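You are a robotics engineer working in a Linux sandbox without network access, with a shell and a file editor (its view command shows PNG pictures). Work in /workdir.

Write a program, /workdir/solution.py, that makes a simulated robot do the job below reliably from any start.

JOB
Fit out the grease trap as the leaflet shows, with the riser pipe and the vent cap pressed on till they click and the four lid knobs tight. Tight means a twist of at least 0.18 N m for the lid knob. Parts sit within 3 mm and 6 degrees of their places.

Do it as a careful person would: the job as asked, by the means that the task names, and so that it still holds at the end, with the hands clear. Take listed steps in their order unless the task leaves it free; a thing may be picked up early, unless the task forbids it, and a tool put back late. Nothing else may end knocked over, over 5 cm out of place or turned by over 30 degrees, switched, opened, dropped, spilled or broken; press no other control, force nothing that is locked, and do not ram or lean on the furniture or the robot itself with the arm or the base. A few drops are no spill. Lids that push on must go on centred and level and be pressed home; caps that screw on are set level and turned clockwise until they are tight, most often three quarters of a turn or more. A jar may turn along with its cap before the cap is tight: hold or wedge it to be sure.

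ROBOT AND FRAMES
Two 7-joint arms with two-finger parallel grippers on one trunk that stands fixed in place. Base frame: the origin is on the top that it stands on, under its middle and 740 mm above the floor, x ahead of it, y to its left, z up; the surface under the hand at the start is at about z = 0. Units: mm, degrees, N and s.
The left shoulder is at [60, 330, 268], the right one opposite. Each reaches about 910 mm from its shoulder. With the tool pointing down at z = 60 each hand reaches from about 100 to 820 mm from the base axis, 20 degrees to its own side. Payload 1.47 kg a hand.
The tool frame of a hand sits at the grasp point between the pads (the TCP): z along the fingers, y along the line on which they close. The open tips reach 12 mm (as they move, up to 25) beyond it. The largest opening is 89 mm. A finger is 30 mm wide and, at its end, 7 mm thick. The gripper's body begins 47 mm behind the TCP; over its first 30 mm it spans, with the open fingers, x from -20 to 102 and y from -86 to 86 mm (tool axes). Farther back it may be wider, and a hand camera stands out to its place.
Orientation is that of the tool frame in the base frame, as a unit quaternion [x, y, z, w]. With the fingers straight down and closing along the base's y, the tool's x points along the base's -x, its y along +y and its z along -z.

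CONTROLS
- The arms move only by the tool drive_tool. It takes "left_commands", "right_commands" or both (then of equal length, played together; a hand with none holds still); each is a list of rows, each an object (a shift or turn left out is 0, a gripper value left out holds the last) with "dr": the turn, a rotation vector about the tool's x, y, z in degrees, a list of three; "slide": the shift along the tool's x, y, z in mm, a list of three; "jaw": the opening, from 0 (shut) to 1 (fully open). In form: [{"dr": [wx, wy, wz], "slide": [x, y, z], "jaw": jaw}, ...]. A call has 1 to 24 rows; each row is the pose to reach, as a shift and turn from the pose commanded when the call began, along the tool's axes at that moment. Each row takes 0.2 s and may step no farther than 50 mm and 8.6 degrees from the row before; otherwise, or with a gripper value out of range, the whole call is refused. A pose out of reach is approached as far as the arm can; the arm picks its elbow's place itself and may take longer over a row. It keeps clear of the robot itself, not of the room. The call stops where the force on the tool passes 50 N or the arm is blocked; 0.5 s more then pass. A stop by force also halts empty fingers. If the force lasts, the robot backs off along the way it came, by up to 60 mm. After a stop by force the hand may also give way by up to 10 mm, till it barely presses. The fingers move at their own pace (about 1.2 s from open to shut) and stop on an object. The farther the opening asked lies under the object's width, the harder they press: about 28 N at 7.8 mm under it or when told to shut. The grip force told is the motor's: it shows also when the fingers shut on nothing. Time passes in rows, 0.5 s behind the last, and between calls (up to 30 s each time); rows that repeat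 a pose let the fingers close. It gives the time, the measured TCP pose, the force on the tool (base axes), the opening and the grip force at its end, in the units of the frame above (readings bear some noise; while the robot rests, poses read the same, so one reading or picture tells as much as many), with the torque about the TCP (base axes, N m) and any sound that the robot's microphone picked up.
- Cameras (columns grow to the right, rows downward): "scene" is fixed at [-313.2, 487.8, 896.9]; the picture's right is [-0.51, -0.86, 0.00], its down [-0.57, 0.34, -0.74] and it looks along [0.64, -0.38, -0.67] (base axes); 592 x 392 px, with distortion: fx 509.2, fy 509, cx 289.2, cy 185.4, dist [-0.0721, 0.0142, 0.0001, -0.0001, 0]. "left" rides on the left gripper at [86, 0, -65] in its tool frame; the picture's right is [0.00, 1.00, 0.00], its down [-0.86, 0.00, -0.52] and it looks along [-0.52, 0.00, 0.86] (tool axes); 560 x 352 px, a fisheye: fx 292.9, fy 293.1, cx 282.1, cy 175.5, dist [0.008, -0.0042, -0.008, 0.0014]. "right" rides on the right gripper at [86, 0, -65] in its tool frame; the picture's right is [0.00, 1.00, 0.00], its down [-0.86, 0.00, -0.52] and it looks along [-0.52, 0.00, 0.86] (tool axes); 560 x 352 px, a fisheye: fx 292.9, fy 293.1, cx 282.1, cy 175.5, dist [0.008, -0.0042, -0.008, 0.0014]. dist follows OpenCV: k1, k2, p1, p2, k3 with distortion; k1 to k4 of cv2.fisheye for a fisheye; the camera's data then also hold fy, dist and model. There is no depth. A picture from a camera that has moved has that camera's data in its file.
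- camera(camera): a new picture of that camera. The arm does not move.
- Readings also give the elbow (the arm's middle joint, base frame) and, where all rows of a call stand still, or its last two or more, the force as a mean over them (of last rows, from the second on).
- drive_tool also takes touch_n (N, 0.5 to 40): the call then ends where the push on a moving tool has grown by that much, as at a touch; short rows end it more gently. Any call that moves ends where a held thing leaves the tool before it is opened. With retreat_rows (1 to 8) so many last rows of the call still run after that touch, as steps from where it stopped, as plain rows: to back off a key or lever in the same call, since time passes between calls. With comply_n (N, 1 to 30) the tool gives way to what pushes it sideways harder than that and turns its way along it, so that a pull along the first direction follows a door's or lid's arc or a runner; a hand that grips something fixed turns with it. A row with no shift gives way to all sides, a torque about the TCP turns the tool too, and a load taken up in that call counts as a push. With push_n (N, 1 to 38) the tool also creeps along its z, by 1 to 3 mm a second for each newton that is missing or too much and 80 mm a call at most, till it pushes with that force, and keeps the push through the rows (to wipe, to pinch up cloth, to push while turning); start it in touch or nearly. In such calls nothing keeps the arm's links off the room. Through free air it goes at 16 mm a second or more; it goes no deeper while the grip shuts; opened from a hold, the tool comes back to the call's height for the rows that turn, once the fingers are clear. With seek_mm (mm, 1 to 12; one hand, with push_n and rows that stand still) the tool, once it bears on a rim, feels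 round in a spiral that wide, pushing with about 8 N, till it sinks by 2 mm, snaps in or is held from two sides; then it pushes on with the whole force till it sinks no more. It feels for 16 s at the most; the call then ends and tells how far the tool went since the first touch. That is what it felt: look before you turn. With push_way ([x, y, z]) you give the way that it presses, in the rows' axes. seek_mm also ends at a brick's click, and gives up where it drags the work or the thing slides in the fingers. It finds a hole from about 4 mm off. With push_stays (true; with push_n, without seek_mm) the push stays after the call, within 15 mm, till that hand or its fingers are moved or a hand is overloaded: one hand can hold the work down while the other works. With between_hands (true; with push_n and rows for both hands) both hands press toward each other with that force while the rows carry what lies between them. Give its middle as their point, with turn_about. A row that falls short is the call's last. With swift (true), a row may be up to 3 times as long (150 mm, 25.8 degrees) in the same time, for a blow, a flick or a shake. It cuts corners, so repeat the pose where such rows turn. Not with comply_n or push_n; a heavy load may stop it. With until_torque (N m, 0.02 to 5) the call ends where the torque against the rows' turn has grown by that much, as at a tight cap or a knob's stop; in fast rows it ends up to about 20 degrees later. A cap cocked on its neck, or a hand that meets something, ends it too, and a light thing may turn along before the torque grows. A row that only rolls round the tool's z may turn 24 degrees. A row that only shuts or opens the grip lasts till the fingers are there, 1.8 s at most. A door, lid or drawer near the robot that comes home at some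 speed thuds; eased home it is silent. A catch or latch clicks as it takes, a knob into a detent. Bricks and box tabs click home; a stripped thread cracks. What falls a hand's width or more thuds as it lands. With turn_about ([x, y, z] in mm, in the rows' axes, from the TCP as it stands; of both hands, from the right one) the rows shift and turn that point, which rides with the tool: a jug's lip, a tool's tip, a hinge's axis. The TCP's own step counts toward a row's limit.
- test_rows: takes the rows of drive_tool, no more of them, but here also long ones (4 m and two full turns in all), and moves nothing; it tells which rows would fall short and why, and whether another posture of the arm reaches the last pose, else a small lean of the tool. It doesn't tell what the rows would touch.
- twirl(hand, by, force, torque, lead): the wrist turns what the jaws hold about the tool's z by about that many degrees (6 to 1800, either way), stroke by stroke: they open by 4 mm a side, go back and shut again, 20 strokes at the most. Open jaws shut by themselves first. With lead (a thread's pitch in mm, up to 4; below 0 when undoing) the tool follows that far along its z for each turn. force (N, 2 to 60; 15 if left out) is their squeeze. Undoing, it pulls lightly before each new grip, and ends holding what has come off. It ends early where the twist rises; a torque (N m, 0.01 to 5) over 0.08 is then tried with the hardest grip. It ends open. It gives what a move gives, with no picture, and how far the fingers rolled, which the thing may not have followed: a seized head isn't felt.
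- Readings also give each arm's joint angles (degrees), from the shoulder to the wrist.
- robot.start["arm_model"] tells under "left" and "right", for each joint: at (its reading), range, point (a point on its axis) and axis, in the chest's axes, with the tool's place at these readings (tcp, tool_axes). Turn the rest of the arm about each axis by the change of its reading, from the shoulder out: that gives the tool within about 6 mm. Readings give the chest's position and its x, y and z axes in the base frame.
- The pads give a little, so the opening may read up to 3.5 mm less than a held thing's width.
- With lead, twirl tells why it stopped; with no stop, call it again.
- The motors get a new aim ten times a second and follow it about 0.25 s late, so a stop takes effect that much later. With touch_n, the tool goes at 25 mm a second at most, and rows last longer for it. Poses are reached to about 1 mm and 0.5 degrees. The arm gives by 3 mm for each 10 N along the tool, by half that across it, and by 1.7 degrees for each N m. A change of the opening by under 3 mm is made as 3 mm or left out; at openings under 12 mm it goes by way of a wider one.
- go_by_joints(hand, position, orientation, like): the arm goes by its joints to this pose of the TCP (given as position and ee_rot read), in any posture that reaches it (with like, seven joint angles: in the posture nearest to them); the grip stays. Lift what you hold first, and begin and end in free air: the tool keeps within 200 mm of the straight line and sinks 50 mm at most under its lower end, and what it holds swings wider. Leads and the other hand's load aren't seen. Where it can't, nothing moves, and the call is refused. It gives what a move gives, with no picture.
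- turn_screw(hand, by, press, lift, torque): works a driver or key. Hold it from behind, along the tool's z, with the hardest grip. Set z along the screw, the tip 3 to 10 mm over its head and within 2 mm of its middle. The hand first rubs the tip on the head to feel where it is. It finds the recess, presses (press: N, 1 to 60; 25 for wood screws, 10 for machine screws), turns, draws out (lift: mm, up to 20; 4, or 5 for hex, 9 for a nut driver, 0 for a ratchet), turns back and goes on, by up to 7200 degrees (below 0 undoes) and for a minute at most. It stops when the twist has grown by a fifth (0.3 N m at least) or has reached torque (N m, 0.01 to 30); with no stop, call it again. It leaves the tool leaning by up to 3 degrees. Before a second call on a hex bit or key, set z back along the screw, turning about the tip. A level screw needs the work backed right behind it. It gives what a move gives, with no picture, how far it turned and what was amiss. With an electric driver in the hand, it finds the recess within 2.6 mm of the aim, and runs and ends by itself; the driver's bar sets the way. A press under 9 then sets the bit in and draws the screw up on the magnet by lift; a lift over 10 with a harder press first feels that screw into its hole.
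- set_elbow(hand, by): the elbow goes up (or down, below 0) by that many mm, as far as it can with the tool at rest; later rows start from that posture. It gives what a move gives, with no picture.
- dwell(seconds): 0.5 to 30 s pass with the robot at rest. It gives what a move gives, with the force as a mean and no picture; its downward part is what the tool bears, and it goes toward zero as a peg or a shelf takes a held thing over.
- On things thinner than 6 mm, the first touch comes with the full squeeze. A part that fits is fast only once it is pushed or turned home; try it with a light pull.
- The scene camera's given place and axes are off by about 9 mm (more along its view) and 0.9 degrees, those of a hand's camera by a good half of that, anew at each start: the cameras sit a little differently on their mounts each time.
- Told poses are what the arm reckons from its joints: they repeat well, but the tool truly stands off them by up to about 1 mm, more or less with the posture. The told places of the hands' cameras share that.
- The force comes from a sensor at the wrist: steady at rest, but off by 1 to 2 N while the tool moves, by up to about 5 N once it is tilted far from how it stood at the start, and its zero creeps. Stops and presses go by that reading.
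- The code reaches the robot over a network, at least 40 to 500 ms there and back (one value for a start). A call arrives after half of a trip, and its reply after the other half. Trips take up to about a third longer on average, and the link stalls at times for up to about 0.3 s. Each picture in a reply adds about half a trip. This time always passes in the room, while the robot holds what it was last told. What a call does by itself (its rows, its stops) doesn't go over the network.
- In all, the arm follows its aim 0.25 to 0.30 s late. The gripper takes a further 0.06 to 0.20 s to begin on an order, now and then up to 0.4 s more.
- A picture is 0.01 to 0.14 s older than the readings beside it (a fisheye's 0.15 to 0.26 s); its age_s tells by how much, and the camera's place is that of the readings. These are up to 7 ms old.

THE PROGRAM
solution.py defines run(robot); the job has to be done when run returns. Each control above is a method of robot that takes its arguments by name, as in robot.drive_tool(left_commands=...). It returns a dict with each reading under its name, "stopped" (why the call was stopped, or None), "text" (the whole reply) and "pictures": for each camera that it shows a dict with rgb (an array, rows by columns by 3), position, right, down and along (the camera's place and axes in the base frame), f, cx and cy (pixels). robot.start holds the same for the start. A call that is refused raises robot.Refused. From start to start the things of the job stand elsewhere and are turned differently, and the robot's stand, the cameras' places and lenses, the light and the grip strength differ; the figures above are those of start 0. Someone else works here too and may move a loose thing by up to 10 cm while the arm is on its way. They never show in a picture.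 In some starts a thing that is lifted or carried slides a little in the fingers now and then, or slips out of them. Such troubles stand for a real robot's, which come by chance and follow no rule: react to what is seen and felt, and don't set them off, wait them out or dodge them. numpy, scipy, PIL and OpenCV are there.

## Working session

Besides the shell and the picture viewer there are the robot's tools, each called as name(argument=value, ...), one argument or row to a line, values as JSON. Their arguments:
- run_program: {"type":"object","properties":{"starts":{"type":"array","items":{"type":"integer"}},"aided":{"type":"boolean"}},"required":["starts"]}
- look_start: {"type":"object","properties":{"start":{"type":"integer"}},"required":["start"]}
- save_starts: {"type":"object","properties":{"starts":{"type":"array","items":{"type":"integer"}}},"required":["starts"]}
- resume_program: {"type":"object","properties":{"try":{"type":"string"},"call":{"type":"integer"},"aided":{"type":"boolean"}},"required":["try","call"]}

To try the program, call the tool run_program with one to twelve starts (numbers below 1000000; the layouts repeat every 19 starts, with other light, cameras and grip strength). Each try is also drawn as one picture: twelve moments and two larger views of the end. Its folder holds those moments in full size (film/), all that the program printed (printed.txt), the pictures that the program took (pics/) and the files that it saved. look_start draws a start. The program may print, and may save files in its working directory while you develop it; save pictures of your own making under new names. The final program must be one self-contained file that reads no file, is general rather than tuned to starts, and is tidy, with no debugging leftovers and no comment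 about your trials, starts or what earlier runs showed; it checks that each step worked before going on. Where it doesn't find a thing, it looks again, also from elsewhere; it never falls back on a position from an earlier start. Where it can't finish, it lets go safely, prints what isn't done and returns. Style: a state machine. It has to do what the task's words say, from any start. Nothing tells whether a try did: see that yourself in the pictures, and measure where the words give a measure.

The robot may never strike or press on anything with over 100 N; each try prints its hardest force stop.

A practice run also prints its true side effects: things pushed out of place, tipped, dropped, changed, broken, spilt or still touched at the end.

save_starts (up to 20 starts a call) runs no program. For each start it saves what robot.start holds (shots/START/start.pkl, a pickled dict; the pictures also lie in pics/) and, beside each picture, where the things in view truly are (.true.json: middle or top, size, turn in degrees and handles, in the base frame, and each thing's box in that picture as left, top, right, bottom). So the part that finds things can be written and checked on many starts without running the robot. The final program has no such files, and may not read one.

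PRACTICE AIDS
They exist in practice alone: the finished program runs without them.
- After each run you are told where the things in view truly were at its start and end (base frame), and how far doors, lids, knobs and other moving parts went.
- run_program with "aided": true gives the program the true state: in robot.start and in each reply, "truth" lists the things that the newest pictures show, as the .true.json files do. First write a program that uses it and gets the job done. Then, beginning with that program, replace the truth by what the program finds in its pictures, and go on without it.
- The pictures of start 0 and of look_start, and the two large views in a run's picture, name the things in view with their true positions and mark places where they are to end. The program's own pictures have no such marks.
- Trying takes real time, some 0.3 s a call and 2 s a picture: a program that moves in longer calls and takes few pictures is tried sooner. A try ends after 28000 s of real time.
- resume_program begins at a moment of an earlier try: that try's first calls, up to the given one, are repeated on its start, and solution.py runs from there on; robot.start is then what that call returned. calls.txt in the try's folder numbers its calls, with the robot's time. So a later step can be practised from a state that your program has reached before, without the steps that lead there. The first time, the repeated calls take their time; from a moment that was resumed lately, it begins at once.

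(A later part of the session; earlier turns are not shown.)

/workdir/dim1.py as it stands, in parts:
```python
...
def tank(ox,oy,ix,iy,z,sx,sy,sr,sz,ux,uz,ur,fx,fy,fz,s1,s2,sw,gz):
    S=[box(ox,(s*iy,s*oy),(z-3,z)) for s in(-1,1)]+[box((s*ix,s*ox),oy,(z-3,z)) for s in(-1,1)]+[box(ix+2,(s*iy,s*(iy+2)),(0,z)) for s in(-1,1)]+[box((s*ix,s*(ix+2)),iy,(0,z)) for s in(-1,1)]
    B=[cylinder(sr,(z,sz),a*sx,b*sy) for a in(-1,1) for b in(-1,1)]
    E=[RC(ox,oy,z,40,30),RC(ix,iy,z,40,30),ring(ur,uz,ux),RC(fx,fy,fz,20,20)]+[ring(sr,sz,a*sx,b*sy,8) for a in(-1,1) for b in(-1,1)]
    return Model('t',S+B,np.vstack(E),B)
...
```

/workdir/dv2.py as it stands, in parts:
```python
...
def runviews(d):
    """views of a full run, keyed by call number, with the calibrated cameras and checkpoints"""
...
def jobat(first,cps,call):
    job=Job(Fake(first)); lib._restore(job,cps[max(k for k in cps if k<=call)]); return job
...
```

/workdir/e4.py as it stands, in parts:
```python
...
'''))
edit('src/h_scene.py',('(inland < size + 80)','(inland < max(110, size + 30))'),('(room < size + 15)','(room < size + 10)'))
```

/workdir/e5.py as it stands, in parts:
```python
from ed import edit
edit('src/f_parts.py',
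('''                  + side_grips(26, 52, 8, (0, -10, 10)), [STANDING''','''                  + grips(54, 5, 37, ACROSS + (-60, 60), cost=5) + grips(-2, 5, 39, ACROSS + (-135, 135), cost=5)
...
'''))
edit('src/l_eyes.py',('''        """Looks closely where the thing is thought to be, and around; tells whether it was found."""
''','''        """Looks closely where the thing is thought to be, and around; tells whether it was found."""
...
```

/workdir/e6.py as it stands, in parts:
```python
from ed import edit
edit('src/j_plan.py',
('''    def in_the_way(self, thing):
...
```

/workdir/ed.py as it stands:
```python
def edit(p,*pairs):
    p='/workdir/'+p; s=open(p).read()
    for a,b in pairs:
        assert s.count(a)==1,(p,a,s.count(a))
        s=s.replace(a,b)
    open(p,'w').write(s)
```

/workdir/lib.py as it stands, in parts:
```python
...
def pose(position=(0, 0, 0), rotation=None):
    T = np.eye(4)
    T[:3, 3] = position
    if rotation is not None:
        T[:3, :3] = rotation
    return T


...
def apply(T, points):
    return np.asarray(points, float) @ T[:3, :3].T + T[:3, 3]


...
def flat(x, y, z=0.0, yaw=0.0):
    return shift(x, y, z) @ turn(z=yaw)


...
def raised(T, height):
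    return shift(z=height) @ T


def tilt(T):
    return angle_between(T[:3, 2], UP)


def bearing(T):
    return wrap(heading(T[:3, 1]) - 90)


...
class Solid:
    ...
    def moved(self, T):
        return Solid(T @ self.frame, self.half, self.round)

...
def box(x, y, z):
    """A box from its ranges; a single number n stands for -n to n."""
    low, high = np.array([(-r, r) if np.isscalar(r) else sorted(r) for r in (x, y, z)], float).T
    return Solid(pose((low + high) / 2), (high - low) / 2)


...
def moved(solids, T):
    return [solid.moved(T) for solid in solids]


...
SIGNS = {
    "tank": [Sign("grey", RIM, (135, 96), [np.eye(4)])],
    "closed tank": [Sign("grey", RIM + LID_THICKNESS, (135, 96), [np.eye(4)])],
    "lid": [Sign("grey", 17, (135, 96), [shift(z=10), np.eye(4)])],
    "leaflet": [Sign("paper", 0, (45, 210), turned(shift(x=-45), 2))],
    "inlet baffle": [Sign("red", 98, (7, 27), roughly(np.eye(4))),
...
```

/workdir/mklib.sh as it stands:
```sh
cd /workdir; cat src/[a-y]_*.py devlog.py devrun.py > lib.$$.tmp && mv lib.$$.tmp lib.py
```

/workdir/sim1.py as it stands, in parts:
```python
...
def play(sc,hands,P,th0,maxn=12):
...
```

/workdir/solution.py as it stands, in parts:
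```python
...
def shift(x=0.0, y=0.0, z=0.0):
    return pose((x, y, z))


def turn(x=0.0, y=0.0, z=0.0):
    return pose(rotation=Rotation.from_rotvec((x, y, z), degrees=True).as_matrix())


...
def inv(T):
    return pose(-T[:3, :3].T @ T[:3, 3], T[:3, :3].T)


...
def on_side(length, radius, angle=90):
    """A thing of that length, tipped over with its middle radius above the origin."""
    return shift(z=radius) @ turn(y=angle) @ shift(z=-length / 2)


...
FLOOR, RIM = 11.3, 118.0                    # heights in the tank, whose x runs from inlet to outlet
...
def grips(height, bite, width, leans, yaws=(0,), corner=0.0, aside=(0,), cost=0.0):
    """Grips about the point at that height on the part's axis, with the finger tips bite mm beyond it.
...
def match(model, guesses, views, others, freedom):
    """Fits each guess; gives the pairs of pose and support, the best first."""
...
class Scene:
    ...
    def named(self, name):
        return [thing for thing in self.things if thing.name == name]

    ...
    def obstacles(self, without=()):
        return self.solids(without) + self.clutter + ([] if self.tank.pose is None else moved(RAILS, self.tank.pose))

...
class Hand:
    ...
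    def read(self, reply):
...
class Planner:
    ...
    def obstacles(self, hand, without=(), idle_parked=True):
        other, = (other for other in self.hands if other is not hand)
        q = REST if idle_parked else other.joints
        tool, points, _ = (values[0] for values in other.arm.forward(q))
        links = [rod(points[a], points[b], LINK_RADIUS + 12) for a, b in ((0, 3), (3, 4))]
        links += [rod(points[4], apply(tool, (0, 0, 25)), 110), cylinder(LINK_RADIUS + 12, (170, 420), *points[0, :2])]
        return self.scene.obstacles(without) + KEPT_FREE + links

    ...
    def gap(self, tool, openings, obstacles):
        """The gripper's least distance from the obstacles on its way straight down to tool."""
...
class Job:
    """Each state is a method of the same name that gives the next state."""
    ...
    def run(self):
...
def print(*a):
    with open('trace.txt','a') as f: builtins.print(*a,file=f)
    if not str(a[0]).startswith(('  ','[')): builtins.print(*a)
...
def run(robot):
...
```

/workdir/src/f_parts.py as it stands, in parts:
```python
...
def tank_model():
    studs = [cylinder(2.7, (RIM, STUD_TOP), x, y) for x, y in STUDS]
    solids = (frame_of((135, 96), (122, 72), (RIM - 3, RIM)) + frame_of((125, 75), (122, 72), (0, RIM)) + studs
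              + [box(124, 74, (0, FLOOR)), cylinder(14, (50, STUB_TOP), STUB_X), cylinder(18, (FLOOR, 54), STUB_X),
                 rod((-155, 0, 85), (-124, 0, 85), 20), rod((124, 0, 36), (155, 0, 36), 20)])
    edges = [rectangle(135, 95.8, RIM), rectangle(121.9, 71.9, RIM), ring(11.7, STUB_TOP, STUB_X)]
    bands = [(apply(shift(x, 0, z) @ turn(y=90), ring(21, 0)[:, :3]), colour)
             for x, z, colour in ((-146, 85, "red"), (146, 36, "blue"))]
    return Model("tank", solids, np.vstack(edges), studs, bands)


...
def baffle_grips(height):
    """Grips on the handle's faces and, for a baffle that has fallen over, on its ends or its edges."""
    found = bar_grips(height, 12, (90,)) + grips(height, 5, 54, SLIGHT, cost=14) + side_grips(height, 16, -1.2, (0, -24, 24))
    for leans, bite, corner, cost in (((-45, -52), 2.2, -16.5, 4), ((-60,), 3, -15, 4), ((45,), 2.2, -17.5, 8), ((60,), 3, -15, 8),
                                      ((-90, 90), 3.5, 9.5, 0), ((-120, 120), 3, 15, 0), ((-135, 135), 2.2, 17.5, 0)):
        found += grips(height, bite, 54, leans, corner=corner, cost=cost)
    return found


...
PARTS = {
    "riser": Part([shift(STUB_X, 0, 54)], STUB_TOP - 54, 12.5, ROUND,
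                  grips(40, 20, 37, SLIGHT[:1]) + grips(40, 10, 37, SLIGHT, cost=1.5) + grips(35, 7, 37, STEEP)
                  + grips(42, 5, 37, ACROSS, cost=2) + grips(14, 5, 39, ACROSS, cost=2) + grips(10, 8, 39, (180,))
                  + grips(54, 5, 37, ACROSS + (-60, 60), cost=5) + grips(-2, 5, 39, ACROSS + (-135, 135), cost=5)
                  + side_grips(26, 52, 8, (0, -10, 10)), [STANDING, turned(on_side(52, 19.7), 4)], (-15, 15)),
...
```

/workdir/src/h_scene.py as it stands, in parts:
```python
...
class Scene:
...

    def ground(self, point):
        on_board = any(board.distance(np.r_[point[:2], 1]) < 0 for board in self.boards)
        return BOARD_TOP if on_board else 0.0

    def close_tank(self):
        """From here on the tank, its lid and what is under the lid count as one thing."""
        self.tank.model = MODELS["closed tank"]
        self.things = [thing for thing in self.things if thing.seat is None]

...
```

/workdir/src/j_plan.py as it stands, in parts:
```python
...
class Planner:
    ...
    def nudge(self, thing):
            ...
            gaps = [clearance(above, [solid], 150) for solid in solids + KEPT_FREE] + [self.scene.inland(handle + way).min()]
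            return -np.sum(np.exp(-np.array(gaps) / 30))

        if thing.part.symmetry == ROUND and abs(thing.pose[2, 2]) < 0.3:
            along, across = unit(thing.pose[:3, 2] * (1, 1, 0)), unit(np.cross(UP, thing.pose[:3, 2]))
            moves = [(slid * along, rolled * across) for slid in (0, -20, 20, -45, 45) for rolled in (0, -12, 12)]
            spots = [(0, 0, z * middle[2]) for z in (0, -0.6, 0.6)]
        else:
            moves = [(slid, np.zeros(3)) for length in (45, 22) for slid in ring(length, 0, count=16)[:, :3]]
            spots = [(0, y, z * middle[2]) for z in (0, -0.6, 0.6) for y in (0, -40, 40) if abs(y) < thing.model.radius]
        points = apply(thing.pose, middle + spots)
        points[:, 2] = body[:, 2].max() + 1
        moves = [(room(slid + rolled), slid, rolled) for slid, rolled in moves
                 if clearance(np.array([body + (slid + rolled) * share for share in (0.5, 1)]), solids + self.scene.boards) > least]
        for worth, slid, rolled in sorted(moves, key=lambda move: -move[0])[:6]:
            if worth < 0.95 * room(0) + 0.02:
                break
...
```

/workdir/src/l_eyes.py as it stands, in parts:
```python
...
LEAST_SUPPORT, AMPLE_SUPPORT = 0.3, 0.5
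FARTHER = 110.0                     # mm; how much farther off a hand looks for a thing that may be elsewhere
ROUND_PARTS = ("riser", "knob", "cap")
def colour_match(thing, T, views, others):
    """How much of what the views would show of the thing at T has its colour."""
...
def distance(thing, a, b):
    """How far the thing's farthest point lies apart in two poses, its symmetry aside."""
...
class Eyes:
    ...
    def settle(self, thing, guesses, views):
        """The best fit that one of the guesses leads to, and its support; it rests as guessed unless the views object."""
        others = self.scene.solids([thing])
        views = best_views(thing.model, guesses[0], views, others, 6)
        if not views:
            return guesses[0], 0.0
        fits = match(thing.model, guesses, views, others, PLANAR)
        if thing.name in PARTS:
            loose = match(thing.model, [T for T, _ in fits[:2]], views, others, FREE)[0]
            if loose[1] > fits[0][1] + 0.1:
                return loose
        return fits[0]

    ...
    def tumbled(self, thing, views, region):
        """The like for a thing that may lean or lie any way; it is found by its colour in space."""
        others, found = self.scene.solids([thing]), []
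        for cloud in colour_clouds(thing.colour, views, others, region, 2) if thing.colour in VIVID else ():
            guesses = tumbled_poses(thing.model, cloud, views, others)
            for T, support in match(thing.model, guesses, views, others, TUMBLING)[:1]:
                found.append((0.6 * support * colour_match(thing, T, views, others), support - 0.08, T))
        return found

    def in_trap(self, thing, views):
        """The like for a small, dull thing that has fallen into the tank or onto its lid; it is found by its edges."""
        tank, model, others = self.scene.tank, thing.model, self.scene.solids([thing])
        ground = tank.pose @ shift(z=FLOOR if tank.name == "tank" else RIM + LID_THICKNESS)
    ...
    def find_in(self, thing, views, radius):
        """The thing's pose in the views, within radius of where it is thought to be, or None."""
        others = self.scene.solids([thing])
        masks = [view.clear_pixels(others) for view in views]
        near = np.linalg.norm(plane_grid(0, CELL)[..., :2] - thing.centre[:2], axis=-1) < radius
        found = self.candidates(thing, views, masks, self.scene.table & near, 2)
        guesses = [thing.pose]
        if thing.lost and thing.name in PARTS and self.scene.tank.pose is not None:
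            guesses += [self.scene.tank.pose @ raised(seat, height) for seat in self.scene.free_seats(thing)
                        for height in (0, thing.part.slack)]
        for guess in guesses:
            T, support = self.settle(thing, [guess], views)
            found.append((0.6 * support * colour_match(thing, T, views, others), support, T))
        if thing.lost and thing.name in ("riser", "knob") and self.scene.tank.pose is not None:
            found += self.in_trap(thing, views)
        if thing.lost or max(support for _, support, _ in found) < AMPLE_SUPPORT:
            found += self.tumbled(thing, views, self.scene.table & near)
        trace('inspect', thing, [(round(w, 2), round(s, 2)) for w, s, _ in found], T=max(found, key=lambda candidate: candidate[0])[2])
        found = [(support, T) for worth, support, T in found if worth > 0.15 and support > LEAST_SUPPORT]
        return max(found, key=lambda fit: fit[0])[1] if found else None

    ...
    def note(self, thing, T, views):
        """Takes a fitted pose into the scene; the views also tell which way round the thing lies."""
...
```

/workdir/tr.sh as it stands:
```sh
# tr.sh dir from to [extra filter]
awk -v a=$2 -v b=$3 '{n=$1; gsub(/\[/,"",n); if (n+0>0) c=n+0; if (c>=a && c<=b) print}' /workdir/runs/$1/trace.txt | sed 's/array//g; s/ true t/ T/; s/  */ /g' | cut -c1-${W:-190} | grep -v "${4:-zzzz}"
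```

```bash
cd /workdir; cat t54.py; echo ------; cat sim1.py; echo ------; cat devrun.py; echo -----; cat h3.py; echo ----; cat dv2.py; cat rs.py; cat ed.py
```

```text
from dv2 import *
from sim1 import play
V,cps,R,first=runviews('runs/036_start112')
grid([lab(V[k],k) for k in sorted(V) if 200<k<=239][:6],2)
for call in (214,239):
    job=jobat(first,cps,call); P=job.planner; th=job.thing; vs=[V[k] for k in sorted(V) if call-6<k<=call]
    print((inv(job.scene.tank.pose)@th.pose).round(2))
    T=pose((*th.centre[:2],FLOOR))@turn(z=heading(th.pose[:3,2]))@on_side(102,4,87.2)
    T,s=job.eyes.settle(th,[T],vs); print(s,apply(T,th.model.middle),tilt(T)); th.pose=T
    print(play(job.scene,job.hands,P,th))
------
from sim0 import *
FIRST=[0]
def play(sc,hands,P,th0,maxn=12):
    out=[]
    for k in range(maxn):
        t0=time.time(); p=P.next_transfer(th0); th=th0
        if not p:
            th=P.in_the_way(th0,P.next_transfer); p=th and P.aside(th,th0); out+=['CLEAR '+th.name] if th else []
        if not p and tilt(th0.pose)>10:
            n=P.nudge(th0)
            if n: out.append('DRAG %s'%n[2][:2].round()); ax=unit(th0.pose[:3,2]*(1,1,0)); w=n[2] if th0.name not in ROUND_PARTS or abs(th0.pose[2,2])>.3 else (n[2]+ax*(ax@n[2]))/2; th0.pose=pose(w)@th0.pose; continue
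            th=P.in_the_way(th0,P.nudge); p=th and P.aside(th,th0); out.append('CLEAR2 %s'%(th and th.name))
        if not p: return out+['NO PLAN %.0fs'%(time.time()-t0)]
        t1=time.time()
        for a in hands: a.parked=a is not p.hand; a.joints=REST
        p.hand.load,p.hand.load_pose,p.hand.joints,p.hand.opening=th,inv(p.grip.tool),p.pick.posture,p.grip.width
        r=next(P.routes(p.hand,p.place.posture),None)
        if r:
            qs=np.vstack([np.linspace(a,b,12) for a,b in zip([p.pick.posture,*r],r)]); top=(p.hand.arm.forward(qs)[0]@p.hand.load_pose)[:,2,3].max()
        p.hand.load=None; p.hand.opening=FULL_OPENING
        out.append('%s l%d w%d c%.0f %s top%s %.0f+%.0fs'%(p.hand.name[0],p.grip.lean,p.grip.width,p.cost,'seat+%d'%p.release if p.seat is not None else '%s t%d'%(p.goal[:2,3].round(),tilt(p.goal)),'%d/%d'%(top,len(r)) if r else 'NOROUTE',t1-t0,time.time()-t1))
        th.pose=p.goal
        if FIRST[0] and th is th0: break
        if p.seat is not None: break
    return out
if __name__=='__main__':
  for s in map(int,sys.argv[1:]):
    for flip in (0,1):
        sc,hands,P=make(s,flip); th=sc.named('riser')[0]
        if th.pose is not None: print(s,flip,th.centre[:2].round(),' | '.join(play(sc,hands,P,th)))
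------


import os, time, traceback, builtins
def print(*a):
    with open('trace.txt','a') as f: builtins.print(*a,file=f)
    if not str(a[0]).startswith(('  ','[')): builtins.print(*a)
_G = {}
NM = {'grease trap tank':'tank','inlet baffle':'inlet baffle','outlet baffle':'outlet baffle','strainer basket':'basket','trap lid':'lid','riser pipe':'riser','lid knob':'knob','vent cap':'cap','leaflet':'leaflet'}
def _last(key):
    for n,k,r in reversed(_G['robot']._log):
        if r.get(key) is not None: return r[key]
def trace(tag, who, info='', T=None):
    rb=_G.get('robot')
    if rb is None: return
    calls=_G.get('base',0)+sum(1 for n,k,r in rb._log if n not in('start','note'))
    if tag=='state':
        print('[%d t%.0f cpu%.0f] %s %s'%(calls,_last('time_s'),time.process_time(),who.state.name,who.thing.name if who.thing else ''))
        if _G.get('save',True):
            hs=[who]+who.hands
            for h in hs: h.robot=None
            _G.setdefault('cps',{})[calls]=_pickle.dumps(_plain(who))
            for h in hs: h.robot=rb
        if who.state.name==_G.get('stop'): who.state=State.FINISH
        return
    if tag=='plan':
        p=who; print('   plan',p.thing.name,p.hand.name,'lean',p.grip.lean,'w',p.grip.width,'cost %.1f (%.1f %.1f)'%(p.cost,p.pick.cost,p.place.cost),'op',p.pick.opening,p.place.opening,'seat+%d'%p.release if p.seat is not None else 'spot',p.goal[:3,3].round(),'tilt %d'%tilt(p.goal)); return
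    extra=''
    if tag in('twirl','twist'):
        yaw=lambda:[(t['yaw'],t['centre'][2]) for t in (_last('truth') or []) if 'knob' in t['name'] and np.linalg.norm(who.tool[:2,3]-t['centre'][:2])<15]
        extra=str(yaw())
        if tag=='twist':
            if not _G.get('probe'): return
            who.open_to(0); ms=[]
            for k in range(8):
                who.drive([{'dr':[0,0,0.75]},{'dr':[0,0,1.5]}]); ms.append(round(who.moment[2],2))
            extra+=' %s mean %.2f then %s'%(ms,np.mean(ms[2:]),yaw())
    if T is not None:
        name=who.name.replace('closed ',''); C=apply(T,MODELS[name].middle); extra='at %s t%.1f'%(C.round(1),tilt(T))
        tr=[t for t in (_last('truth') or []) if NM.get(t['name'])==name]
        if tr:
            t=min(tr,key=lambda t:np.linalg.norm(C-t['centre'])); extra+=' err %s true t%s'%((C-t['centre']).round(1),t['tilt'])
            if name not in ROUND_PARTS: extra+=' dyaw %.1f'%wrap(bearing(T)-t['yaw'],180 if name not in('tank','lid') else 360)
    print('   %d'%calls,tag,who.name,str(info).replace('np.float64',''),extra)
def _plain(job):
    sc=job.scene; idx=lambda t: None if t not in sc.things else sc.things.index(t)
    tr=job.transfer
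    return dict(things=[dict(vars(t),model=t.name) for t in sc.things],scene={k:v for k,v in vars(sc).items() if k in('table','bare')},
        solids={k:[(s.frame,s.half,s.round) for s in getattr(sc,k)] for k in('boards','racks','clutter')},
        hands=[dict({k:v for k,v in vars(h).items() if k not in('robot','arm','camera','load')},load=idx(h.load),mount=h.camera.mount,gains=h.camera.gains) for h in job.hands],
        job={k:v for k,v in vars(job).items() if isinstance(v,(int,float,str,bool))},state=job.state.name,thing=idx(job.thing),surveys=job.eyes.surveys,
        transfer=tr and dict(thing=idx(tr.thing),hand=job.hands.index(tr.hand),grip=vars(tr.grip),pick=vars(tr.pick),place=vars(tr.place),seat=tr.seat,release=tr.release))
def _restore(job,d):
    sc=job.scene; th=lambda i: None if i is None else sc.things[i]
    sc.things=sc.things[:len(d['things'])]
    for t,v in zip(sc.things,d['things']): vars(t).update({k:x for k,x in v.items() if k!='clicked'},model=MODELS[v['model']])
    vars(sc).update(d['scene']); vars(sc).update({k:[Solid(*s) for s in v] for k,v in d['solids'].items()})
    for h,v in zip(job.hands,d['hands']):
        v=dict(v); h.camera.mount,h.camera.gains=v.pop('mount'),v.pop('gains'); vars(h).update(v,load=th(v['load']))
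    vars(job).update(d['job']); job.state=State[d['state']]; job.thing=th(d['thing']); job.eyes.surveys=d['surveys']; t=d['transfer']
    job.transfer=t and Transfer(th(t.get('thing',d['thing'])),job.hands[t['hand']],Grip(**t['grip']),Reach(**t['pick']),Reach(**t['place']),t['seat'],t.get('release',0))
def run(robot):
    np.set_printoptions(suppress=True,precision=2,linewidth=170)
    rb=_G['robot']=Logged(robot); cfg=eval(open('/workdir/cfg.txt').read()); _G.update(cfg)
    if cfg.get('resumes'): cfg['resume']=min(cfg['resumes'],key=lambda r:np.abs(np.array(r[2])-[robot.start['time_s'],*robot.start['right_position'],*robot.start['left_position']]).sum())[:2]
    try:
        if cfg.get('resume'):
            d,call=cfg['resume']; _G['base']=call; first=_pickle.load(open(f'/workdir/runs/{d}/first.pkl','rb')); rb.start=first
            open('base.txt','w').write(str(call))
            _G['cps']={k:v for k,v in _pickle.load(open(f'/workdir/runs/{d}/cps.pkl','rb')).items() if k<=call}
        _pickle.dump(rb.start,open('first.pkl','wb'))
        job=Job(rb)
        if cfg.get('resume'): _restore(job,_pickle.loads(_G['cps'][call]))
        if cfg.get('hook'): exec(open('/workdir/'+cfg['hook']).read(),dict(globals(),job=job,rb=rb))
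        else: job.run()
    except Exception: traceback.print_exc(); print(traceback.format_exc())
    finally:
        rb.save(); _pickle.dump(_G.get('cps',{}),open('cps.pkl','wb'))
-----
# practice only: drops parts on purpose. cfg drops={name:(low,high) share of the way}
def setup(job,rb):
    rng=np.random.default_rng(int(abs(rb.start['left_position'][0]*10+rb.start['pictures']['left']['f']*1000))+_G.get('seed',0))
    todo=dict(_G['drops']); go=job.mover.go; fin=job.finish; choose=job.choose
    def truth(name): return [(t['centre'],t['yaw'],t['tilt']) for t in _last('truth') or [] if NM.get(t['name'])==name]
    def go2(hand,goal,posture):
        if not(hand.load and hand.load.name in todo and job.state.name in _G.get('states',('INSERT','SET_DOWN'))): return go(hand,goal,posture)
        share=rng.uniform(*todo.pop(hand.load.name))
        for o in job.hands:
            if o is not hand: job.mover.park(o)
        route=[hand.joints]+next(job.planner.routes(hand,posture)); path=np.vstack([np.linspace(a,b,20) for a,b in zip(route,route[1:])])
        T=hand.arm.forward(path)[0]; s=np.r_[0,np.cumsum(np.linalg.norm(np.diff(T[:,:3,3],axis=0),axis=1))]; k=int(np.searchsorted(s,min(share,1)*s[-1]-1e-6))
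        if _G.get('over'): k=int(np.argmin(np.linalg.norm(T[:,:2,3]-job.scene.tank.pose[:2,3],axis=1))); share=min(share,.99)
        if share>=1: go(hand,goal,posture)
        elif s[k]>15: go(hand,T[k],path[k])
        v=(T[min(k+1,len(T)-1)]-T[k])[:3,3]; v=unit(v*(1,1,0))*20@hand.aim[:3,:3]*(share<1); j=(hand.opening+12)/FULL_OPENING
        hand.drive([{'slide':list(v*(i+1)),'jaw':j} for i in range(3)]); hand.open_to(0); hand.rest()
        print('DROPPED',hand.load.name,'share %.2f'%share,hand.tool[:3,3].round()); raise Setback('dropped on purpose')
    def fin2():
        if job.thing and not job.thing.done and job.thing.name!=_G['until']:
            print('GAVE UP',job.thing.name,truth(job.thing.name)); job.thing.done=True
            for h in job.hands: job.put_straight_down(h)
            return State.CHOOSE
        return fin()
    def choose2():
        if job.thing and job.thing.done: print('DONE',job.thing.name,truth(job.thing.name),'setbacks',job.setbacks,'plans',job.plans)
        s=choose(); return State.FINISH if job.thing.name==_G['until'] else s
    job.mover.go=go2; job.finish=fin2; job.choose=choose2
setup(job,rb); job.run()
----
from dv import *
import lib
def runviews(d):
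    """views of a full run, keyed by call number, with the calibrated cameras and checkpoints"""
    L=readlog(d); first=pickle.load(open(d+'/first.pkl','rb')); cams={h:Camera(first['pictures'][h]) for h in HANDS}
    cps={k:pickle.loads(v) for k,v in pickle.load(open(d+'/cps.pkl','rb')).items()}
    for h,v in zip(HANDS,cps[max(cps)]['hands']): cams[h].mount,cams[h].gains=v['mount'],v['gains']
    V={}; i=int(open(d+'/base.txt').read()) if os.path.exists(d+'/base.txt') else 0; R={}
    for n,k,r in L:
        if n not in('start','note'): i+=1
        R[i]=(n,k,r)
        if 'left_position' in r: last=r
        if n=='camera' and k['camera'] in HANDS:
            h=k['camera']; v=View(cams[h],r['pictures'][h]['rgb'],tool_of(last,h),last[h+'_opening']); v.hand=h; v.truth=r.get('truth'); V[i]=v
    return V,cps,R,first
class Fake:
    Refused=ZeroDivisionError
    def __init__(s,start): s.start=start
def jobat(first,cps,call):
    job=Job(Fake(first)); lib._restore(job,cps[max(k for k in cps if k<=call)]); return job
def lab(v,t,z=1):
    im=cv2.resize(v.rgb[...,::-1],None,fx=z,fy=z,interpolation=cv2.INTER_CUBIC); cv2.putText(im,str(t),(4,16),0,0.55,(0,255,255),2); return im
# rs.py until run:call ...
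import sys,pickle,os
R=[]
for a in sys.argv[2:]:
    d,c=a.split(':'); c=int(c); L=[x for x in pickle.load(open(f'runs/{d}/log.pkl','rb')) if x[0]!='note']; b=int(open(f'runs/{d}/base.txt').read()) if os.path.exists(f'runs/{d}/base.txt') else 0
    r=[x[2] for x in L[:c-b+1] if 'time_s' in x[2] and 'left_position' in x[2]][-1]; R.append((d,c,[r['time_s'],*r['right_position'],*r['left_position']]))
open('cfg.txt','w').write(repr(dict(resumes=R,hook='h3.py',until=sys.argv[1].replace('_',' '),drops={}))); os.system('./build.sh devlog.py devrun.py')
def edit(p,*pairs):
    p='/workdir/'+p; s=open(p).read()
    for a,b in pairs:
        assert s.count(a)==1,(p,a,s.count(a))
        s=s.replace(a,b)
    open(p,'w').write(s)
```

```bash
cd /workdir; cat > final.py <<'EOF'
# builds the final solution.py: sources without trace calls, with the header and the entry point
import glob,re,ast
s=open('head.txt').read()+''.join(open(f).read() for f in sorted(glob.glob('src/[a-y]_*.py')))
s=''.join(l for l in s.splitlines(True) if not re.match(r'\s*trace\(',l))
s+='\n\ndef run(robot):\n    Job(robot).run()\n'
ast.parse(s); assert 'trace' not in s and 'open(' not in s
open('solution.py','w').write(s); print(len(s.splitlines()),'lines, longest',max(map(len,s.splitlines())))
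EOF
cat > head.txt <<'EOF'
"""Fits out the grease trap in the leaflet's order: riser pipe, baffles, basket, lid, knobs, vent cap.

The hand cameras survey the table, and edge models of the parts are fitted to their pictures. A state
machine (Job) then takes each part through locating, planning, picking, inserting, fastening and checking,
and goes back to a fresh look whenever a step does not work out.
"""

EOF
python3 final.py; cp solution.py final_v1.py; sh mklib.sh
cat > t55.py <<'EOF'
from dv2 import *
V,cps,R,first=runviews('runs/036_start112')
job=jobat(first,cps,239); P=job.planner; th=job.thing; tank=job.scene.tank.pose
print(tank.round(1)); 
job.scene.named('riser')[0].pose is not None and print((inv(tank)@job.scene.named('riser')[0].pose)[:3,3])
cands=[]
for lean in (-90,90,-100,100,-105,105,-110,110,-115,115,-120,120):
    for corner in (9.5,12,15,18):
        cands+=[(lean,corner,g) for g in grips(94,3.2,54,(lean,),corner=corner/abs(np.sin(np.radians(lean))))]
for x,yh,yaw in ((-30,38,0),(-30,32,0),(-30,44,0),(-40,28,0),(-20,55,0),(-30,42,8),(0,38,0)):
  for s in (1,-1):
    T=tank@shift(x,s*yh,FLOOR)@turn(z=s*90+yaw)@on_side(2*94,6.1,87.2); th.pose=T
    ok=[]
    for lean,corner,g in cands:
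        tools=[T@turn(z=180*k)@g.tool for k in range(2)]; tools=[t for t in tools if t[2,2]<0]
        gp=max(P.gap(t,(63,54),P.obstacles(job.hands[1],[th])) for t in tools)
        ok.append((round(gp,1),lean,corner))
    print(x,s*yh,yaw,sorted(ok)[::-1][:5])
EOF
OMP_NUM_THREADS=1 python3 t55.py 2>&1 | sed 's/np.float64//g'
```

```text
2492 lines, longest 136
[[  1.    0.1   0.  285.5]
 [ -0.1   1.    0.  -53. ]
 [  0.    0.    1.    0. ]
 [  0.    0.    0.    1. ]]
[90.  0. 54.]
-30 38 0 [((2.8), -110, 15), ((2.8), -115, 15), ((2.7), -105, 15), ((2.4), -115, 18), ((1.8), -100, 12)]
-30 -38 0 [((2.8), -110, 15), ((2.8), -115, 15), ((2.7), -105, 15), ((2.4), -115, 18), ((1.8), -100, 12)]
-30 32 0 [((3.9), -110, 18), ((3.7), -105, 18), ((2.8), -100, 15), ((2.8), -110, 15), ((2.7), -105, 15)]
-30 -32 0 [((3.9), -110, 18), ((3.7), -105, 18), ((2.8), -100, 15), ((2.8), -110, 15), ((2.7), -105, 15)]
-30 44 0 [((1.4), -115, 12), ((1.1), -105, 9.5), ((0.9), -110, 12), ((0.6), -110, 9.5), ((0.4), -105, 12)]
-30 -44 0 [((1.4), -115, 12), ((1.1), -105, 9.5), ((0.9), -110, 12), ((0.6), -110, 9.5), ((0.4), -105, 12)]
-40 28 0 [((3.5), -105, 18), ((3.5), -110, 18), ((3.4), -100, 18), ((2.8), -100, 15), ((2.8), -110, 15)]
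-40 -28 0 [((3.5), -105, 18), ((3.5), -110, 18), ((3.4), -100, 18), ((2.8), -100, 15), ((2.8), -110, 15)]
-20 55 0 [((-1.7), 120, 9.5), ((-1.7), -120, 9.5), ((-2.1), 120, 18), ((-2.1), -120, 18), ((-2.2), 115, 15)]
-20 -55 0 [((-1.7), 120, 9.5), ((-1.7), -120, 9.5), ((-2.1), 120, 18), ((-2.1), -120, 18), ((-2.2), 115, 15)]
-30 42 8 [((0.6), -110, 9.5), ((0.2), -115, 9.5), ((0.1), -105, 9.5), ((-0.4), -100, 9.5), ((-0.8), -115, 15)]
-30 -42 8 [((0.6), -110, 9.5), ((0.2), -115, 9.5), ((0.1), -105, 9.5), ((-0.8), -115, 15), ((-0.8), -115, 12)]
0 38 0 [((1.5), -100, 9.5), ((0.4), -100, 12), ((-0.3), -105, 12), ((-0.4), 100, 9.5), ((-1.0), 105, 15)]
0 -38 0 [((1.5), -100, 9.5), ((0.4), -100, 12), ((-0.3), -105, 12), ((-0.4), 100, 9.5), ((-1.0), 105, 15)]
```

```bash
cd /workdir; cat > e7.py <<'EOF'
from ed import edit
edit('src/h_scene.py',('''    def ground(self, point):
        on_board''','''    def ground(self, point):
        if self.tank.pose is not None and box(122, 72, 999).moved(self.tank.pose).distance(point) < 0:
            return FLOOR
        on_board'''),
('''    def close_tank(self):''','''    def is_sunk(self, thing, T):
        """Whether the thing would reach into the ground at T."""
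        foot = min(apply(T, thing.model.skin), key=lambda point: point[2])
        return thing.name in PARTS and foot[2] < self.ground(foot) - 3

    def close_tank(self):'''))
edit('src/l_eyes.py',('if loose[1] > fits[0][1] + 0.1:','if loose[1] > fits[0][1] + 0.1 and not self.scene.is_sunk(thing, loose[0]):'),
('''        found = [(support, T) for worth, support, T in found if worth > 0.15 and support > LEAST_SUPPORT]
''','''        found = [(support * (0.7 if self.scene.is_sunk(thing, T) else 1), T) for worth, support, T in found
                 if worth > 0.15 and support > LEAST_SUPPORT]
'''))
edit('src/f_parts.py',('((-90, 90), 3.5, 9.5, 0), ((-120, 120), 3, 15, 0), ((-135, 135), 2.2, 17.5, 0)):',
 '((-90, 90), 3.5, 9.5, 0), ((-120, 120), 3, 15, 0), ((-135, 135), 2.2, 17.5, 0),\n                                      ((-110, 110), 3, 16.5, 3)):'))
edit('src/j_plan.py',('for length in (45, 22) for slid','for length in (45, 22, 9) for slid'))
EOF
python3 e7.py; sh mklib.sh
cat > t56.py <<'EOF'
from dv2 import *
from sim1 import play
V,cps,R,first=runviews('runs/036_start112')
print(sorted(k for k in cps if k>180), sorted(k for k in V if k>190))
for call in (214,239):
    job=jobat(first,cps,call); P=job.planner; th=job.thing; 
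    vs=[V[k] for k in sorted(V) if call-6<k<=call]
    T=job.eyes.find_in(th,vs,150); print(len(vs),apply(T,th.model.middle),tilt(T)); th.pose=T
    print((inv(job.scene.tank.pose)@th.pose@shift(z=94))[:3,3])
    print(play(job.scene,job.hands,P,th))
EOF
OMP_NUM_THREADS=1 python3 t56.py 2>&1 | sed 's/np.float64//g'; bash tr.sh 036_start112 190 240 | head -50
```

```text
[181, 187, 197, 198, 214, 223, 239, 245, 251, 257, 263, 269, 275, 281, 287] [192, 202, 205, 208, 211, 214, 227, 230, 233, 236, 239, 242, 245, 248, 251, 254, 257, 260, 263, 266, 269, 272, 275, 278, 281, 284, 287]
2 [263.23 -57.76   9.1 ] 80.30137563943403
[-24.93 -49.89  16.34]
['DRAG [ 0. 22.]', 'CLEAR2 None', 'NO PLAN 40s']
2 [263.25 -37.38   9.1 ] 80.30137563943403
[-26.69 -29.74  16.34]
['CLEAR2 None', 'NO PLAN 40s']
 192 refit inlet baffle (0.66, 1.0, 0.6) at [392.8 343.9 59. ] t0.0 err [-0.2 -0.1 0. ] T0 dyaw 0.3
 195 gripped left 11.5 
[197 t436 cpu102] INSERT inlet baffle
Setback in INSERT: the left hand was stopped on its way: stopped (left hand): the held thing left the tool; the commanded pose is now the measured one
[198 t440 cpu102] RECOVER inlet baffle
Setback in RECOVER: the inlet baffle slipped out of the fingers
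[198 t440 cpu102] RECOVER inlet baffle
[198 t440 cpu102] LOCATE inlet baffle
 208 inspect inlet baffle [(0.0, 0.14), (0.0, 0.14), (0.0, 0.16), (0.33, 0.52), (0.0, 0.13)] at [263. -57.2 9.1] t80.3 err [-1. 1.8 -5.9] T87 dyaw 0.4
 208 refit knob (0.74, 0.81, 0.3) at [120.8 116. 10. ] t0.0 err [-0.2 0. 0. ] T0
 214 inspect inlet baffle [(0.36, 0.61)] at [263.2 -57.8 9.1] t80.3 err [-0.8 1.2 -5.9] T87 dyaw 0.3
[214 t473 cpu110] PLAN inlet baffle
[214 t473 cpu125] DRAG inlet baffle
 214 drag left (([302.36, -65.86, 49.96]), 0, ([ 0., 22., 0.])) 
 220 dragged left (([303.1, -47.7, 40.7]), ([ 0.1, -3.3, 8.3]), '') 
[223 t510 cpu125] LOCATE inlet baffle
 233 inspect inlet baffle [(0.42, 0.74), (0.01, 0.2), (0.01, 0.19), (0.41, 0.64)] at [263.2 -37.4 9.1] t80.3 err [-0.8 0.6 -5.9] T87 dyaw 0.4
 233 refit knob (0.73, 0.89, 0.3) at [120.4 115.8 10. ] t0.0 err [-0.6 -0.2 0. ] T0
 239 inspect inlet baffle [(0.37, 0.63)] at [263.3 -37.4 9.1] t80.3 err [-0.7 0.6 -5.9] T87 dyaw 0.5
[239 t539 cpu130] PLAN inlet baffle
Setback in PLAN: no hand can take the inlet baffle as it lies
[239 t539 cpu171] RECOVER inlet baffle
[239 t539 cpu171] LOCATE inlet baffle
```

```bash
cd /workdir; cat > e7.py <<'EOF'
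from ed import edit
edit('src/l_eyes.py',('''                found.append((0.6 * support * colour_match(thing, T, views, others), support - 0.08, T))
''','''                found.append((0.6 * support * colour_match(thing, T, views, others), support - 0.08, T))
                centre = cloud.mean(axis=0)
                place = flat(*centre[:2], self.scene.ground(centre), bearing(T))
                T, support = self.settle(thing, [place @ P for sign in SIGNS[thing.name] for P in sign.attitudes], views)
                found.append((0.6 * support * colour_match(thing, T, views, others), support, T))
'''))
EOF
python3 e7.py; sh mklib.sh
cat > t56.py <<'EOF'
from dv2 import *
from sim1 import play
V,cps,R,first=runviews('runs/036_start112')
for call,v in ((198,(202,205,208)),(223,(227,230,233))):
    job=jobat(first,cps,call); P=job.planner; th=job.thing; 
    vs=[V[k] for k in v]; t0=time.time()
    T=job.eyes.find_in(th,vs,260); print(len(vs),apply(T,th.model.middle),tilt(T),time.time()-t0); job.eyes.note(th,T,vs)
    vs=[V[k] for k in (v[-1]+3,v[-1]+6)]
    T=job.eyes.find_in(th,vs,150); print(len(vs),apply(T,th.model.middle),tilt(T)); job.eyes.note(th,T,vs)
    print((inv(job.scene.tank.pose)@th.pose@shift(z=94))[:3,3])
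    print(play(job.scene,job.hands,P,th))
EOF
OMP_NUM_THREADS=1 python3 t56.py 2>&1 | sed 's/np.float64//g'
```

```text
3 [264.08 -56.47  15.3 ] 87.2 5.721733570098877
2 [263.48 -56.72  15.3 ] 87.2
[-24.71 -49.4   17.4 ]
['DRAG [-8. 20.]', 'l l-110 w54 c23 [592. 345.] t87 top208/1 1+0s', 'l l-52 w54 c19 seat+0 top223/2 0+0s']
3 [262.76 -36.44  13.73] 86.68318866105545 3.8801913261413574
2 [262.9  -36.41  13.73] 86.68318866105545
[-26.37 -29.41  16.22]
['CLEAR2 None', 'NO PLAN 39s']
```

```bash
cd /workdir; cat > e7.py <<'EOF'
from ed import edit
edit('src/f_parts.py',('[box(124, 74, (0, FLOOR)),','[box(124, 74, (0, FLOOR - 1.2)),'))
edit('src/h_scene.py',('''    def is_sunk(self, thing, T):
        """Whether the thing would reach into the ground at T."""
        foot = min(apply(T, thing.model.skin), key=lambda point: point[2])
        return thing.name in PARTS and foot[2] < self.ground(foot) - 3
''','''    def depth(self, thing, T):
        """How far a part would reach into the ground at T."""
        foot = min(apply(T, thing.model.skin), key=lambda point: point[2])
        return max(0.0, self.ground(foot) - foot[2]) * (thing.name in PARTS)
'''))
edit('src/l_eyes.py',('''            if loose[1] > fits[0][1] + 0.1 and not self.scene.is_sunk(thing, loose[0]):
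                return loose
''','''            depth = self.scene.depth(thing, loose[0])
            if loose[1] > fits[0][1] + 0.1 and depth < MOST_DEPTH:
                return raised(loose[0], depth), loose[1]
'''),('(0.7 if self.scene.is_sunk(thing, T) else 1)','(1 if self.scene.depth(thing, T) < MOST_DEPTH else 0.7)'),
('FARTHER = 110.0 ','MOST_DEPTH = 3.0                    # mm; how far into the ground a fit may put a part\nFARTHER = 110.0 '))
EOF
python3 e7.py; sh mklib.sh; OMP_NUM_THREADS=1 python3 t56.py 2>&1 | sed 's/np.float64//g'
```

```text
3 [264.1  -56.47  15.3 ] 87.2 5.753843307495117
2 [263.51 -56.73  15.3 ] 87.2
[-24.71 -49.41  17.4 ]
['DRAG [-8. 20.]', 'l l-110 w54 c22 [592. 345.] t87 top208/1 1+0s', 'l l-52 w54 c19 seat+0 top223/2 0+0s']
3 [263.16 -36.28  15.3 ] 87.2 3.7814242839813232
2 [263.21 -36.41  15.3 ] 87.2
[-26.58 -29.37  17.4 ]
['r l-110 w54 c21 [ 592. -627.] t87 top226/2 1+0s', 'r l-52 w54 c19 seat+0 top196/2 0+0s']
```

```bash
cd /workdir; ls runs | tr '\n' ' '; echo; for d in runs/0{2,3,4}*; do [ -f $d/trace.txt ] || continue; n=$(grep -c "slipped" $d/trace.txt); p=$(grep -c DROPPED $d/trace.txt); if [ $n -gt $p ]; then echo "$d slips=$n dropped=$p: $(grep slipped $d/trace.txt | sed 's/Setback in //; s/ slipped out of the fingers//' | tr '\n' ';') => $(tail -n 3 $d/trace.txt | grep -E 'Not done|fitted' | cut -c1-60)"; fi; done
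```

```text
002_start12 003_start0 004_start0 005_start0 006_start2 007_start0 007_start1 007_start10 007_start13 007_start17 007_start3 007_start4 007_start5 007_start6 007_start7 008_start0 009_start38 010_start38 011_start38 012_start38 013_start38 014_start19 014_start28 015_start19 016_start4 017_start4 018_start4 019_start19 019_start23 019_start28 019_start32 020_start19 021_start19 022_start61 022_start66 023_start58 023_start59 023_start62 023_start65 023_start68 023_start69 023_start71 023_start72 023_start73 023_start75 023_start79 023_start80 024_start69 025_start69 026_start69 027_start69 028_start58 028_start69 028_start80 029_start69 030_start69 031_start59 031_start62 031_start65 031_start68 031_start71 031_start73 032_start59 032_start62 032_start65 032_start68 033_start59 034_start62 035_start68 036_start101 036_start102 036_start103 036_start104 036_start105 036_start108 036_start110 036_start112 036_start113 036_start95 036_start96 036_start99 037_start108 038_start108 039_start105 040_start105 041_start108 
runs/023_start65 slips=2 dropped=0: SET_DOWN: the riser;PICK: the riser; => The grease trap is fitted out.
runs/023_start72 slips=1 dropped=0: RECOVER: the riser; => Not done: riser, inlet baffle, outlet baffle, basket, lid, k
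runs/023_start75 slips=1 dropped=0: RECOVER: the riser; => The grease trap is fitted out.
runs/023_start80 slips=1 dropped=0: RECOVER: the outlet baffle; => Not done: outlet baffle, basket, lid, knob, knob, knob, knob
runs/024_start69 slips=1 dropped=0: the riser; => 
runs/025_start69 slips=1 dropped=0: the inlet baffle; => 
runs/026_start69 slips=1 dropped=0: the inlet baffle; => 
runs/027_start69 slips=1 dropped=0: the basket; => 
runs/036_start110 slips=1 dropped=0: SET_DOWN: the riser; => Not done: riser, inlet baffle, outlet baffle, basket, lid, k
runs/036_start112 slips=2 dropped=0: RECOVER: the riser;RECOVER: the inlet baffle; => Not done: inlet baffle, outlet baffle, basket, lid, knob, kn
runs/041_start108 slips=1 dropped=0: RECOVER: the cap; => The grease trap is fitted out.
```

```bash
cd /workdir; cat sim0.py; cat simall.sh; cat sim2.py sim4.py; tail -n 40 s1.txt | cut -c1-230
```

```text
from dv import *
import functools; print=functools.partial(print,flush=True)
import json,glob
class FakeRobot:
    def __init__(s,n): s.start=pickle.load(open(f'shots/{n}/start.pkl','rb'))
def truth_of(s):
    th={}
    for f in glob.glob(f'shots/{s}/pics/*.true.json'):
        for t in json.load(open(f))['things']: th[(t['name'],tuple(t['centre']))]=t
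    return list(th.values())
def true_pose(t,flip=False):
    n=NM[t['name']]; m=MODELS[n]; C=np.array(t['centre'],float)
    if n=='leaflet': return flat(*C[:2],0,t['yaw']+90)@shift(x=-96.5)
    if t['tilt']>30: return pose(C)@turn(z=t['yaw']+180*flip)@turn(y=90)@pose(-m.middle)
    return flat(*C[:2],t['foot_top_z'][0],t['yaw'])
def make(s,flip=False):
    r=FakeRobot(s); hands=[Hand(r,h) for h in HANDS]; sc=Scene(); sc.clutter=[]; tr=truth_of(s)
    for t in tr:
        n=NM.get(t['name'])
        if n:
            th=[x for x in sc.named(n) if x.pose is None]
            if th: th[0].pose=true_pose(t,flip)
        elif 'board' in t['name'] and 'size' in t: sc.boards.append(box(t['size'][0]/2,t['size'][1]/2,(0,8)).moved(flat(*t['centre'][:2],0,t['yaw'])))
    for th in sc.things:
        if 'baffle' in th.name: sc.racks.append(box(9.5,54,(0,25)).moved(th.pose))
    g=plane_grid(0,CELL); y0=sc.tank.pose[1,3]
    sc.table=(g[...,0]>-60)&(g[...,0]<718)&(g[...,1]>min(-420,y0-600))&(g[...,1]<max(420,y0+520)); sc.bare=sc.table.copy()
    for b in sc.boards: sc.bare&=b.distance(g+UP)>0
    for h in hands: h.joints=REST; h.parked=True
    return sc,hands,Planner(sc,hands)
def desc(p): return '%s lean%d cost %.1f(%.1f,%.1f) op%d'%(p.hand.name[0],p.grip.lean,p.cost,p.pick.cost,p.place.cost,p.pick.opening)+('' if p.seat is not None else ' ->spot %s t%d'%(p.goal[:2,3].round(),tilt(p.goal)))
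if __name__=='__main__':
  for s in map(int,sys.argv[1:]):
    for flip in (0,1):
        sc,hands,P=make(s,flip); print('START',s,flip,[t.name for t in sc.things if t.pose is None])
        for n in ['riser','inlet baffle','outlet baffle','basket','lid','knob','cap'][:1 if flip else 9]:
            for th in sc.named(n):
                if th.pose is None: continue
                for k in range(4):
                    t0=time.time(); h,vs=P.vantages(th,hands,2); t1=time.time(); p=P.next_transfer(th)
                    (not p or p.cost>11 or len(vs)<2 or k>1 or (k and n!='riser')) and print('  ',n,'vant',h.name[0],len(vs),'%.1fs'%(t1-t0),desc(p) if p else 'NO PLAN !!!!!','%.1fs'%(time.time()-t1))
                    if not p: break
                    for a in hands: a.parked=a is not p.hand; a.joints=REST
                    for q,load in ((p.pick.posture,None),(p.place.posture,th)):
                        p.hand.load,p.hand.load_pose=load,inv(p.grip.tool); q0=p.hand.joints; r=next(P.routes(p.hand,q),None); p.hand.joints=q
                        if r is None: print('      route None',q0.round(),q.round())
                    p.hand.load=None
                    th.pose=p.goal
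                    if p.seat is not None:
                        th.seat=p.seat; sc.put(sc.tank,sc.tank.pose)
                        if n=='lid': sc.close_tank()
                        if n in('knob','cap','riser'):
                            h,r=P.from_above(th,(0,0,{'knob':7,'cap':18.5,'riser':52}[n]),{'knob':(44,27),'cap':(0,0),'riser':(25,25)}[n]); h or print('NO SCREW',n)
                        break
cd /workdir; sh mklib.sh
OMP_NUM_THREADS=1 python3 sim0.py 0 2 4 6 8 10 12 14 16 > s1.txt 2>&1 &
OMP_NUM_THREADS=1 python3 sim0.py 1 3 5 7 9 11 13 15 17 18 > s2.txt 2>&1; wait; cat s1.txt s2.txt | grep -v "riser.* lean-\?[0-9]* cost [3-7]\.\|outlet baffle" | sed 's/vant [lr] 2 0\..s//'
from sim1 import *
from dv2 import jobat
def real(d,name,state='PLAN'):
    d='runs/'+d; first=pickle.load(open(d+'/first.pkl','rb')); cps={k:pickle.loads(v) for k,v in pickle.load(open(d+'/cps.pkl','rb')).items()}
    k=[k for k,c in sorted(cps.items()) if c['thing'] is not None and c['things'][c['thing']]['model']==name and c['state'] in('PLAN','PICK')][0]
    job=jobat(first,cps,k); job.planner.refused.clear()
    for h in job.hands: h.joints=REST; h.parked=True
    return job.scene,job.hands,job.planner
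if __name__=='__main__':
  name=sys.argv[1].replace('_',' '); kind=sys.argv[2]
  for s in map(int,sys.argv[3:]):
    rng=np.random.default_rng(s)
    for k in range(2):
        sc,hands,P=real('023_start%d'%s,name); th=sc.named(name)[0]; home=th.centre
        for _ in range(999):
            p=home+rng.random()*(sc.tank.centre-home)+rng.normal(0,50,3); 
            rest=th.part.rests[-1][0] if kind=='flat' else turn(y=rng.choice([20,30,45,60]))
            T=flat(p[0],p[1],sc.ground(p),rng.uniform(0,360))@rest
            if kind!='flat': T=raised(T,sc.ground(p)-apply(T,th.model.skin)[:,2].min())
            if clearance(apply(T,th.model.skin),sc.solids([th]))>0 and clearance(apply(T,th.model.skin),sc.boards)>-1: break
        g=plane_grid(0,CELL)[sc.table]
        th.pose=T; print(s,(g[:,1].min()-sc.tank.pose[1,3]).round(),(g[:,1].max()-sc.tank.pose[1,3]).round(),th.centre.round(),'yaw %d t%d'%(bearing(T),tilt(T)),' | '.join(play(sc,hands,P,th)))
from sim2 import *
FIRST[0]=1
name='riser'
for s in map(int,sys.argv[1:]):
    rng=np.random.default_rng(s)
    for k in range(4):
        sc,hands,P=real('023_start%d'%s,name); th=sc.named(name)[0]; tk=sc.tank.pose; ob=sc.obstacles([th]); ok=lambda T:clearance(apply(T,th.model.skin),ob)>0
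        while 1:
            T=tk@flat(rng.uniform(-110,110),rng.uniform(-60,60),FLOOR+.2,rng.uniform(0,360))@th.part.rests[-1][0]
            if ok(T): break
        w=unit(np.cross(UP,T[:3,2]))
        while ok(pose(w)@T): T=pose(w)@T
        th.pose=T; print(s,apply(inv(tk),th.centre)[:2].round(),'axis %d'%wrap(heading((inv(tk)@T)[:3,2]),180),' | '.join(play(sc,hands,P,th)),apply(inv(tk),th.centre)[:2].round(),flush=True)
   riser vant l 2 0.2s l lean-60 cost 14.3(4.5,3.3) op56 ->spot [148.  24.] t0 19.9s
START 12 0 []
   riser vant r 2 0.4s r lean-75 cost 21.2(5.0,6.2) op56 ->spot [280.  60.] t0 19.2s
   outlet baffle vant l 2 0.2s l lean0 cost 11.4(1.5,8.4) op31 0.8s
START 12 1 []
   riser vant r 2 0.3s r lean90 cost 12.4(1.8,1.1) op56 ->spot [110. 108.] t89 55.3s
   riser vant r 2 0.3s r lean0 cost 3.8(1.1,2.8) op56 0.4s
START 13 0 []
   outlet baffle vant l 2 0.1s l lean0 cost 12.7(1.5,9.6) op31 0.5s
   knob vant l 1 0.2s r lean30 cost 14.7(6.5,4.7) op46 8.6s
START 13 1 []
   riser vant r 2 0.1s r lean0 cost 4.3(2.0,1.8) op56 0.5s
START 14 0 []
   riser vant l 2 0.2s l lean75 cost 16.1(4.2,1.9) op58 ->spot [ 162. -120.] t89 107.0s
   riser vant l 2 0.2s l lean-75 cost 23.2(5.6,5.1) op56 ->spot [ 556. -348.] t0 23.4s
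   riser vant r 2 0.1s r lean0 cost 3.5(1.4,1.5) op56 0.2s
   outlet baffle vant l 2 0.2s l lean0 cost 11.0(1.6,7.9) op31 0.7s
   knob vant l 2 0.2s l lean15 cost 11.8(6.1,2.0) op46 7.8s
START 14 1 []
   riser vant l 2 0.2s l lean-60 cost 19.6(5.4,7.7) op56 ->spot [ 136. -120.] t0 30.5s
START 15 0 []
   riser vant l 2 0.2s l lean90 cost 17.9(4.0,1.5) op71 ->spot [136. -94.] t89 30.0s
   riser vant l 2 0.3s l lean-75 cost 19.8(6.1,4.2) op56 ->spot [604. 300.] t0 30.9s
   riser vant l 2 0.1s l lean0 cost 4.0(1.9,2.1) op56 0.5s
START 15 1 []
   riser vant l 2 0.2s l lean90 cost 17.9(4.0,1.5) op71 ->spot [ 136. -146.] t89 32.0s
   riser vant l 2 0.3s r lean-75 cost 19.6(5.4,4.2) op56 ->spot [ 568. -540.] t0 34.3s
   riser vant r 2 0.1s r lean0 cost 4.6(1.7,2.9) op56 0.5s
START 16 0 []
   riser vant r 2 0.3s r lean90 cost 14.8(2.5,1.7) op71 ->spot [582. 252.] t89 62.8s
   riser vant r 2 0.2s l lean0 cost 4.7(1.8,2.4) op56 0.5s
START 16 1 []
   riser vant r 2 0.3s r lean90 cost 14.8(2.5,1.7) op71 ->spot [530. 252.] t89 29.3s
   riser vant l 2 0.2s l lean0 cost 4.4(2.0,2.4) op56 3.8s
START 17 0 []
   riser vant l 2 0.1s l lean-60 cost 15.0(7.0,1.5) op56 ->spot [604. 348.] t0 21.5s
START 17 1 []
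START 18 0 []
START 18 1 []
   riser vant l 2 0.3s r lean-75 cost 26.1(10.2,2.9) op46 ->spot [ 136. -564.] t0 25.3s
```

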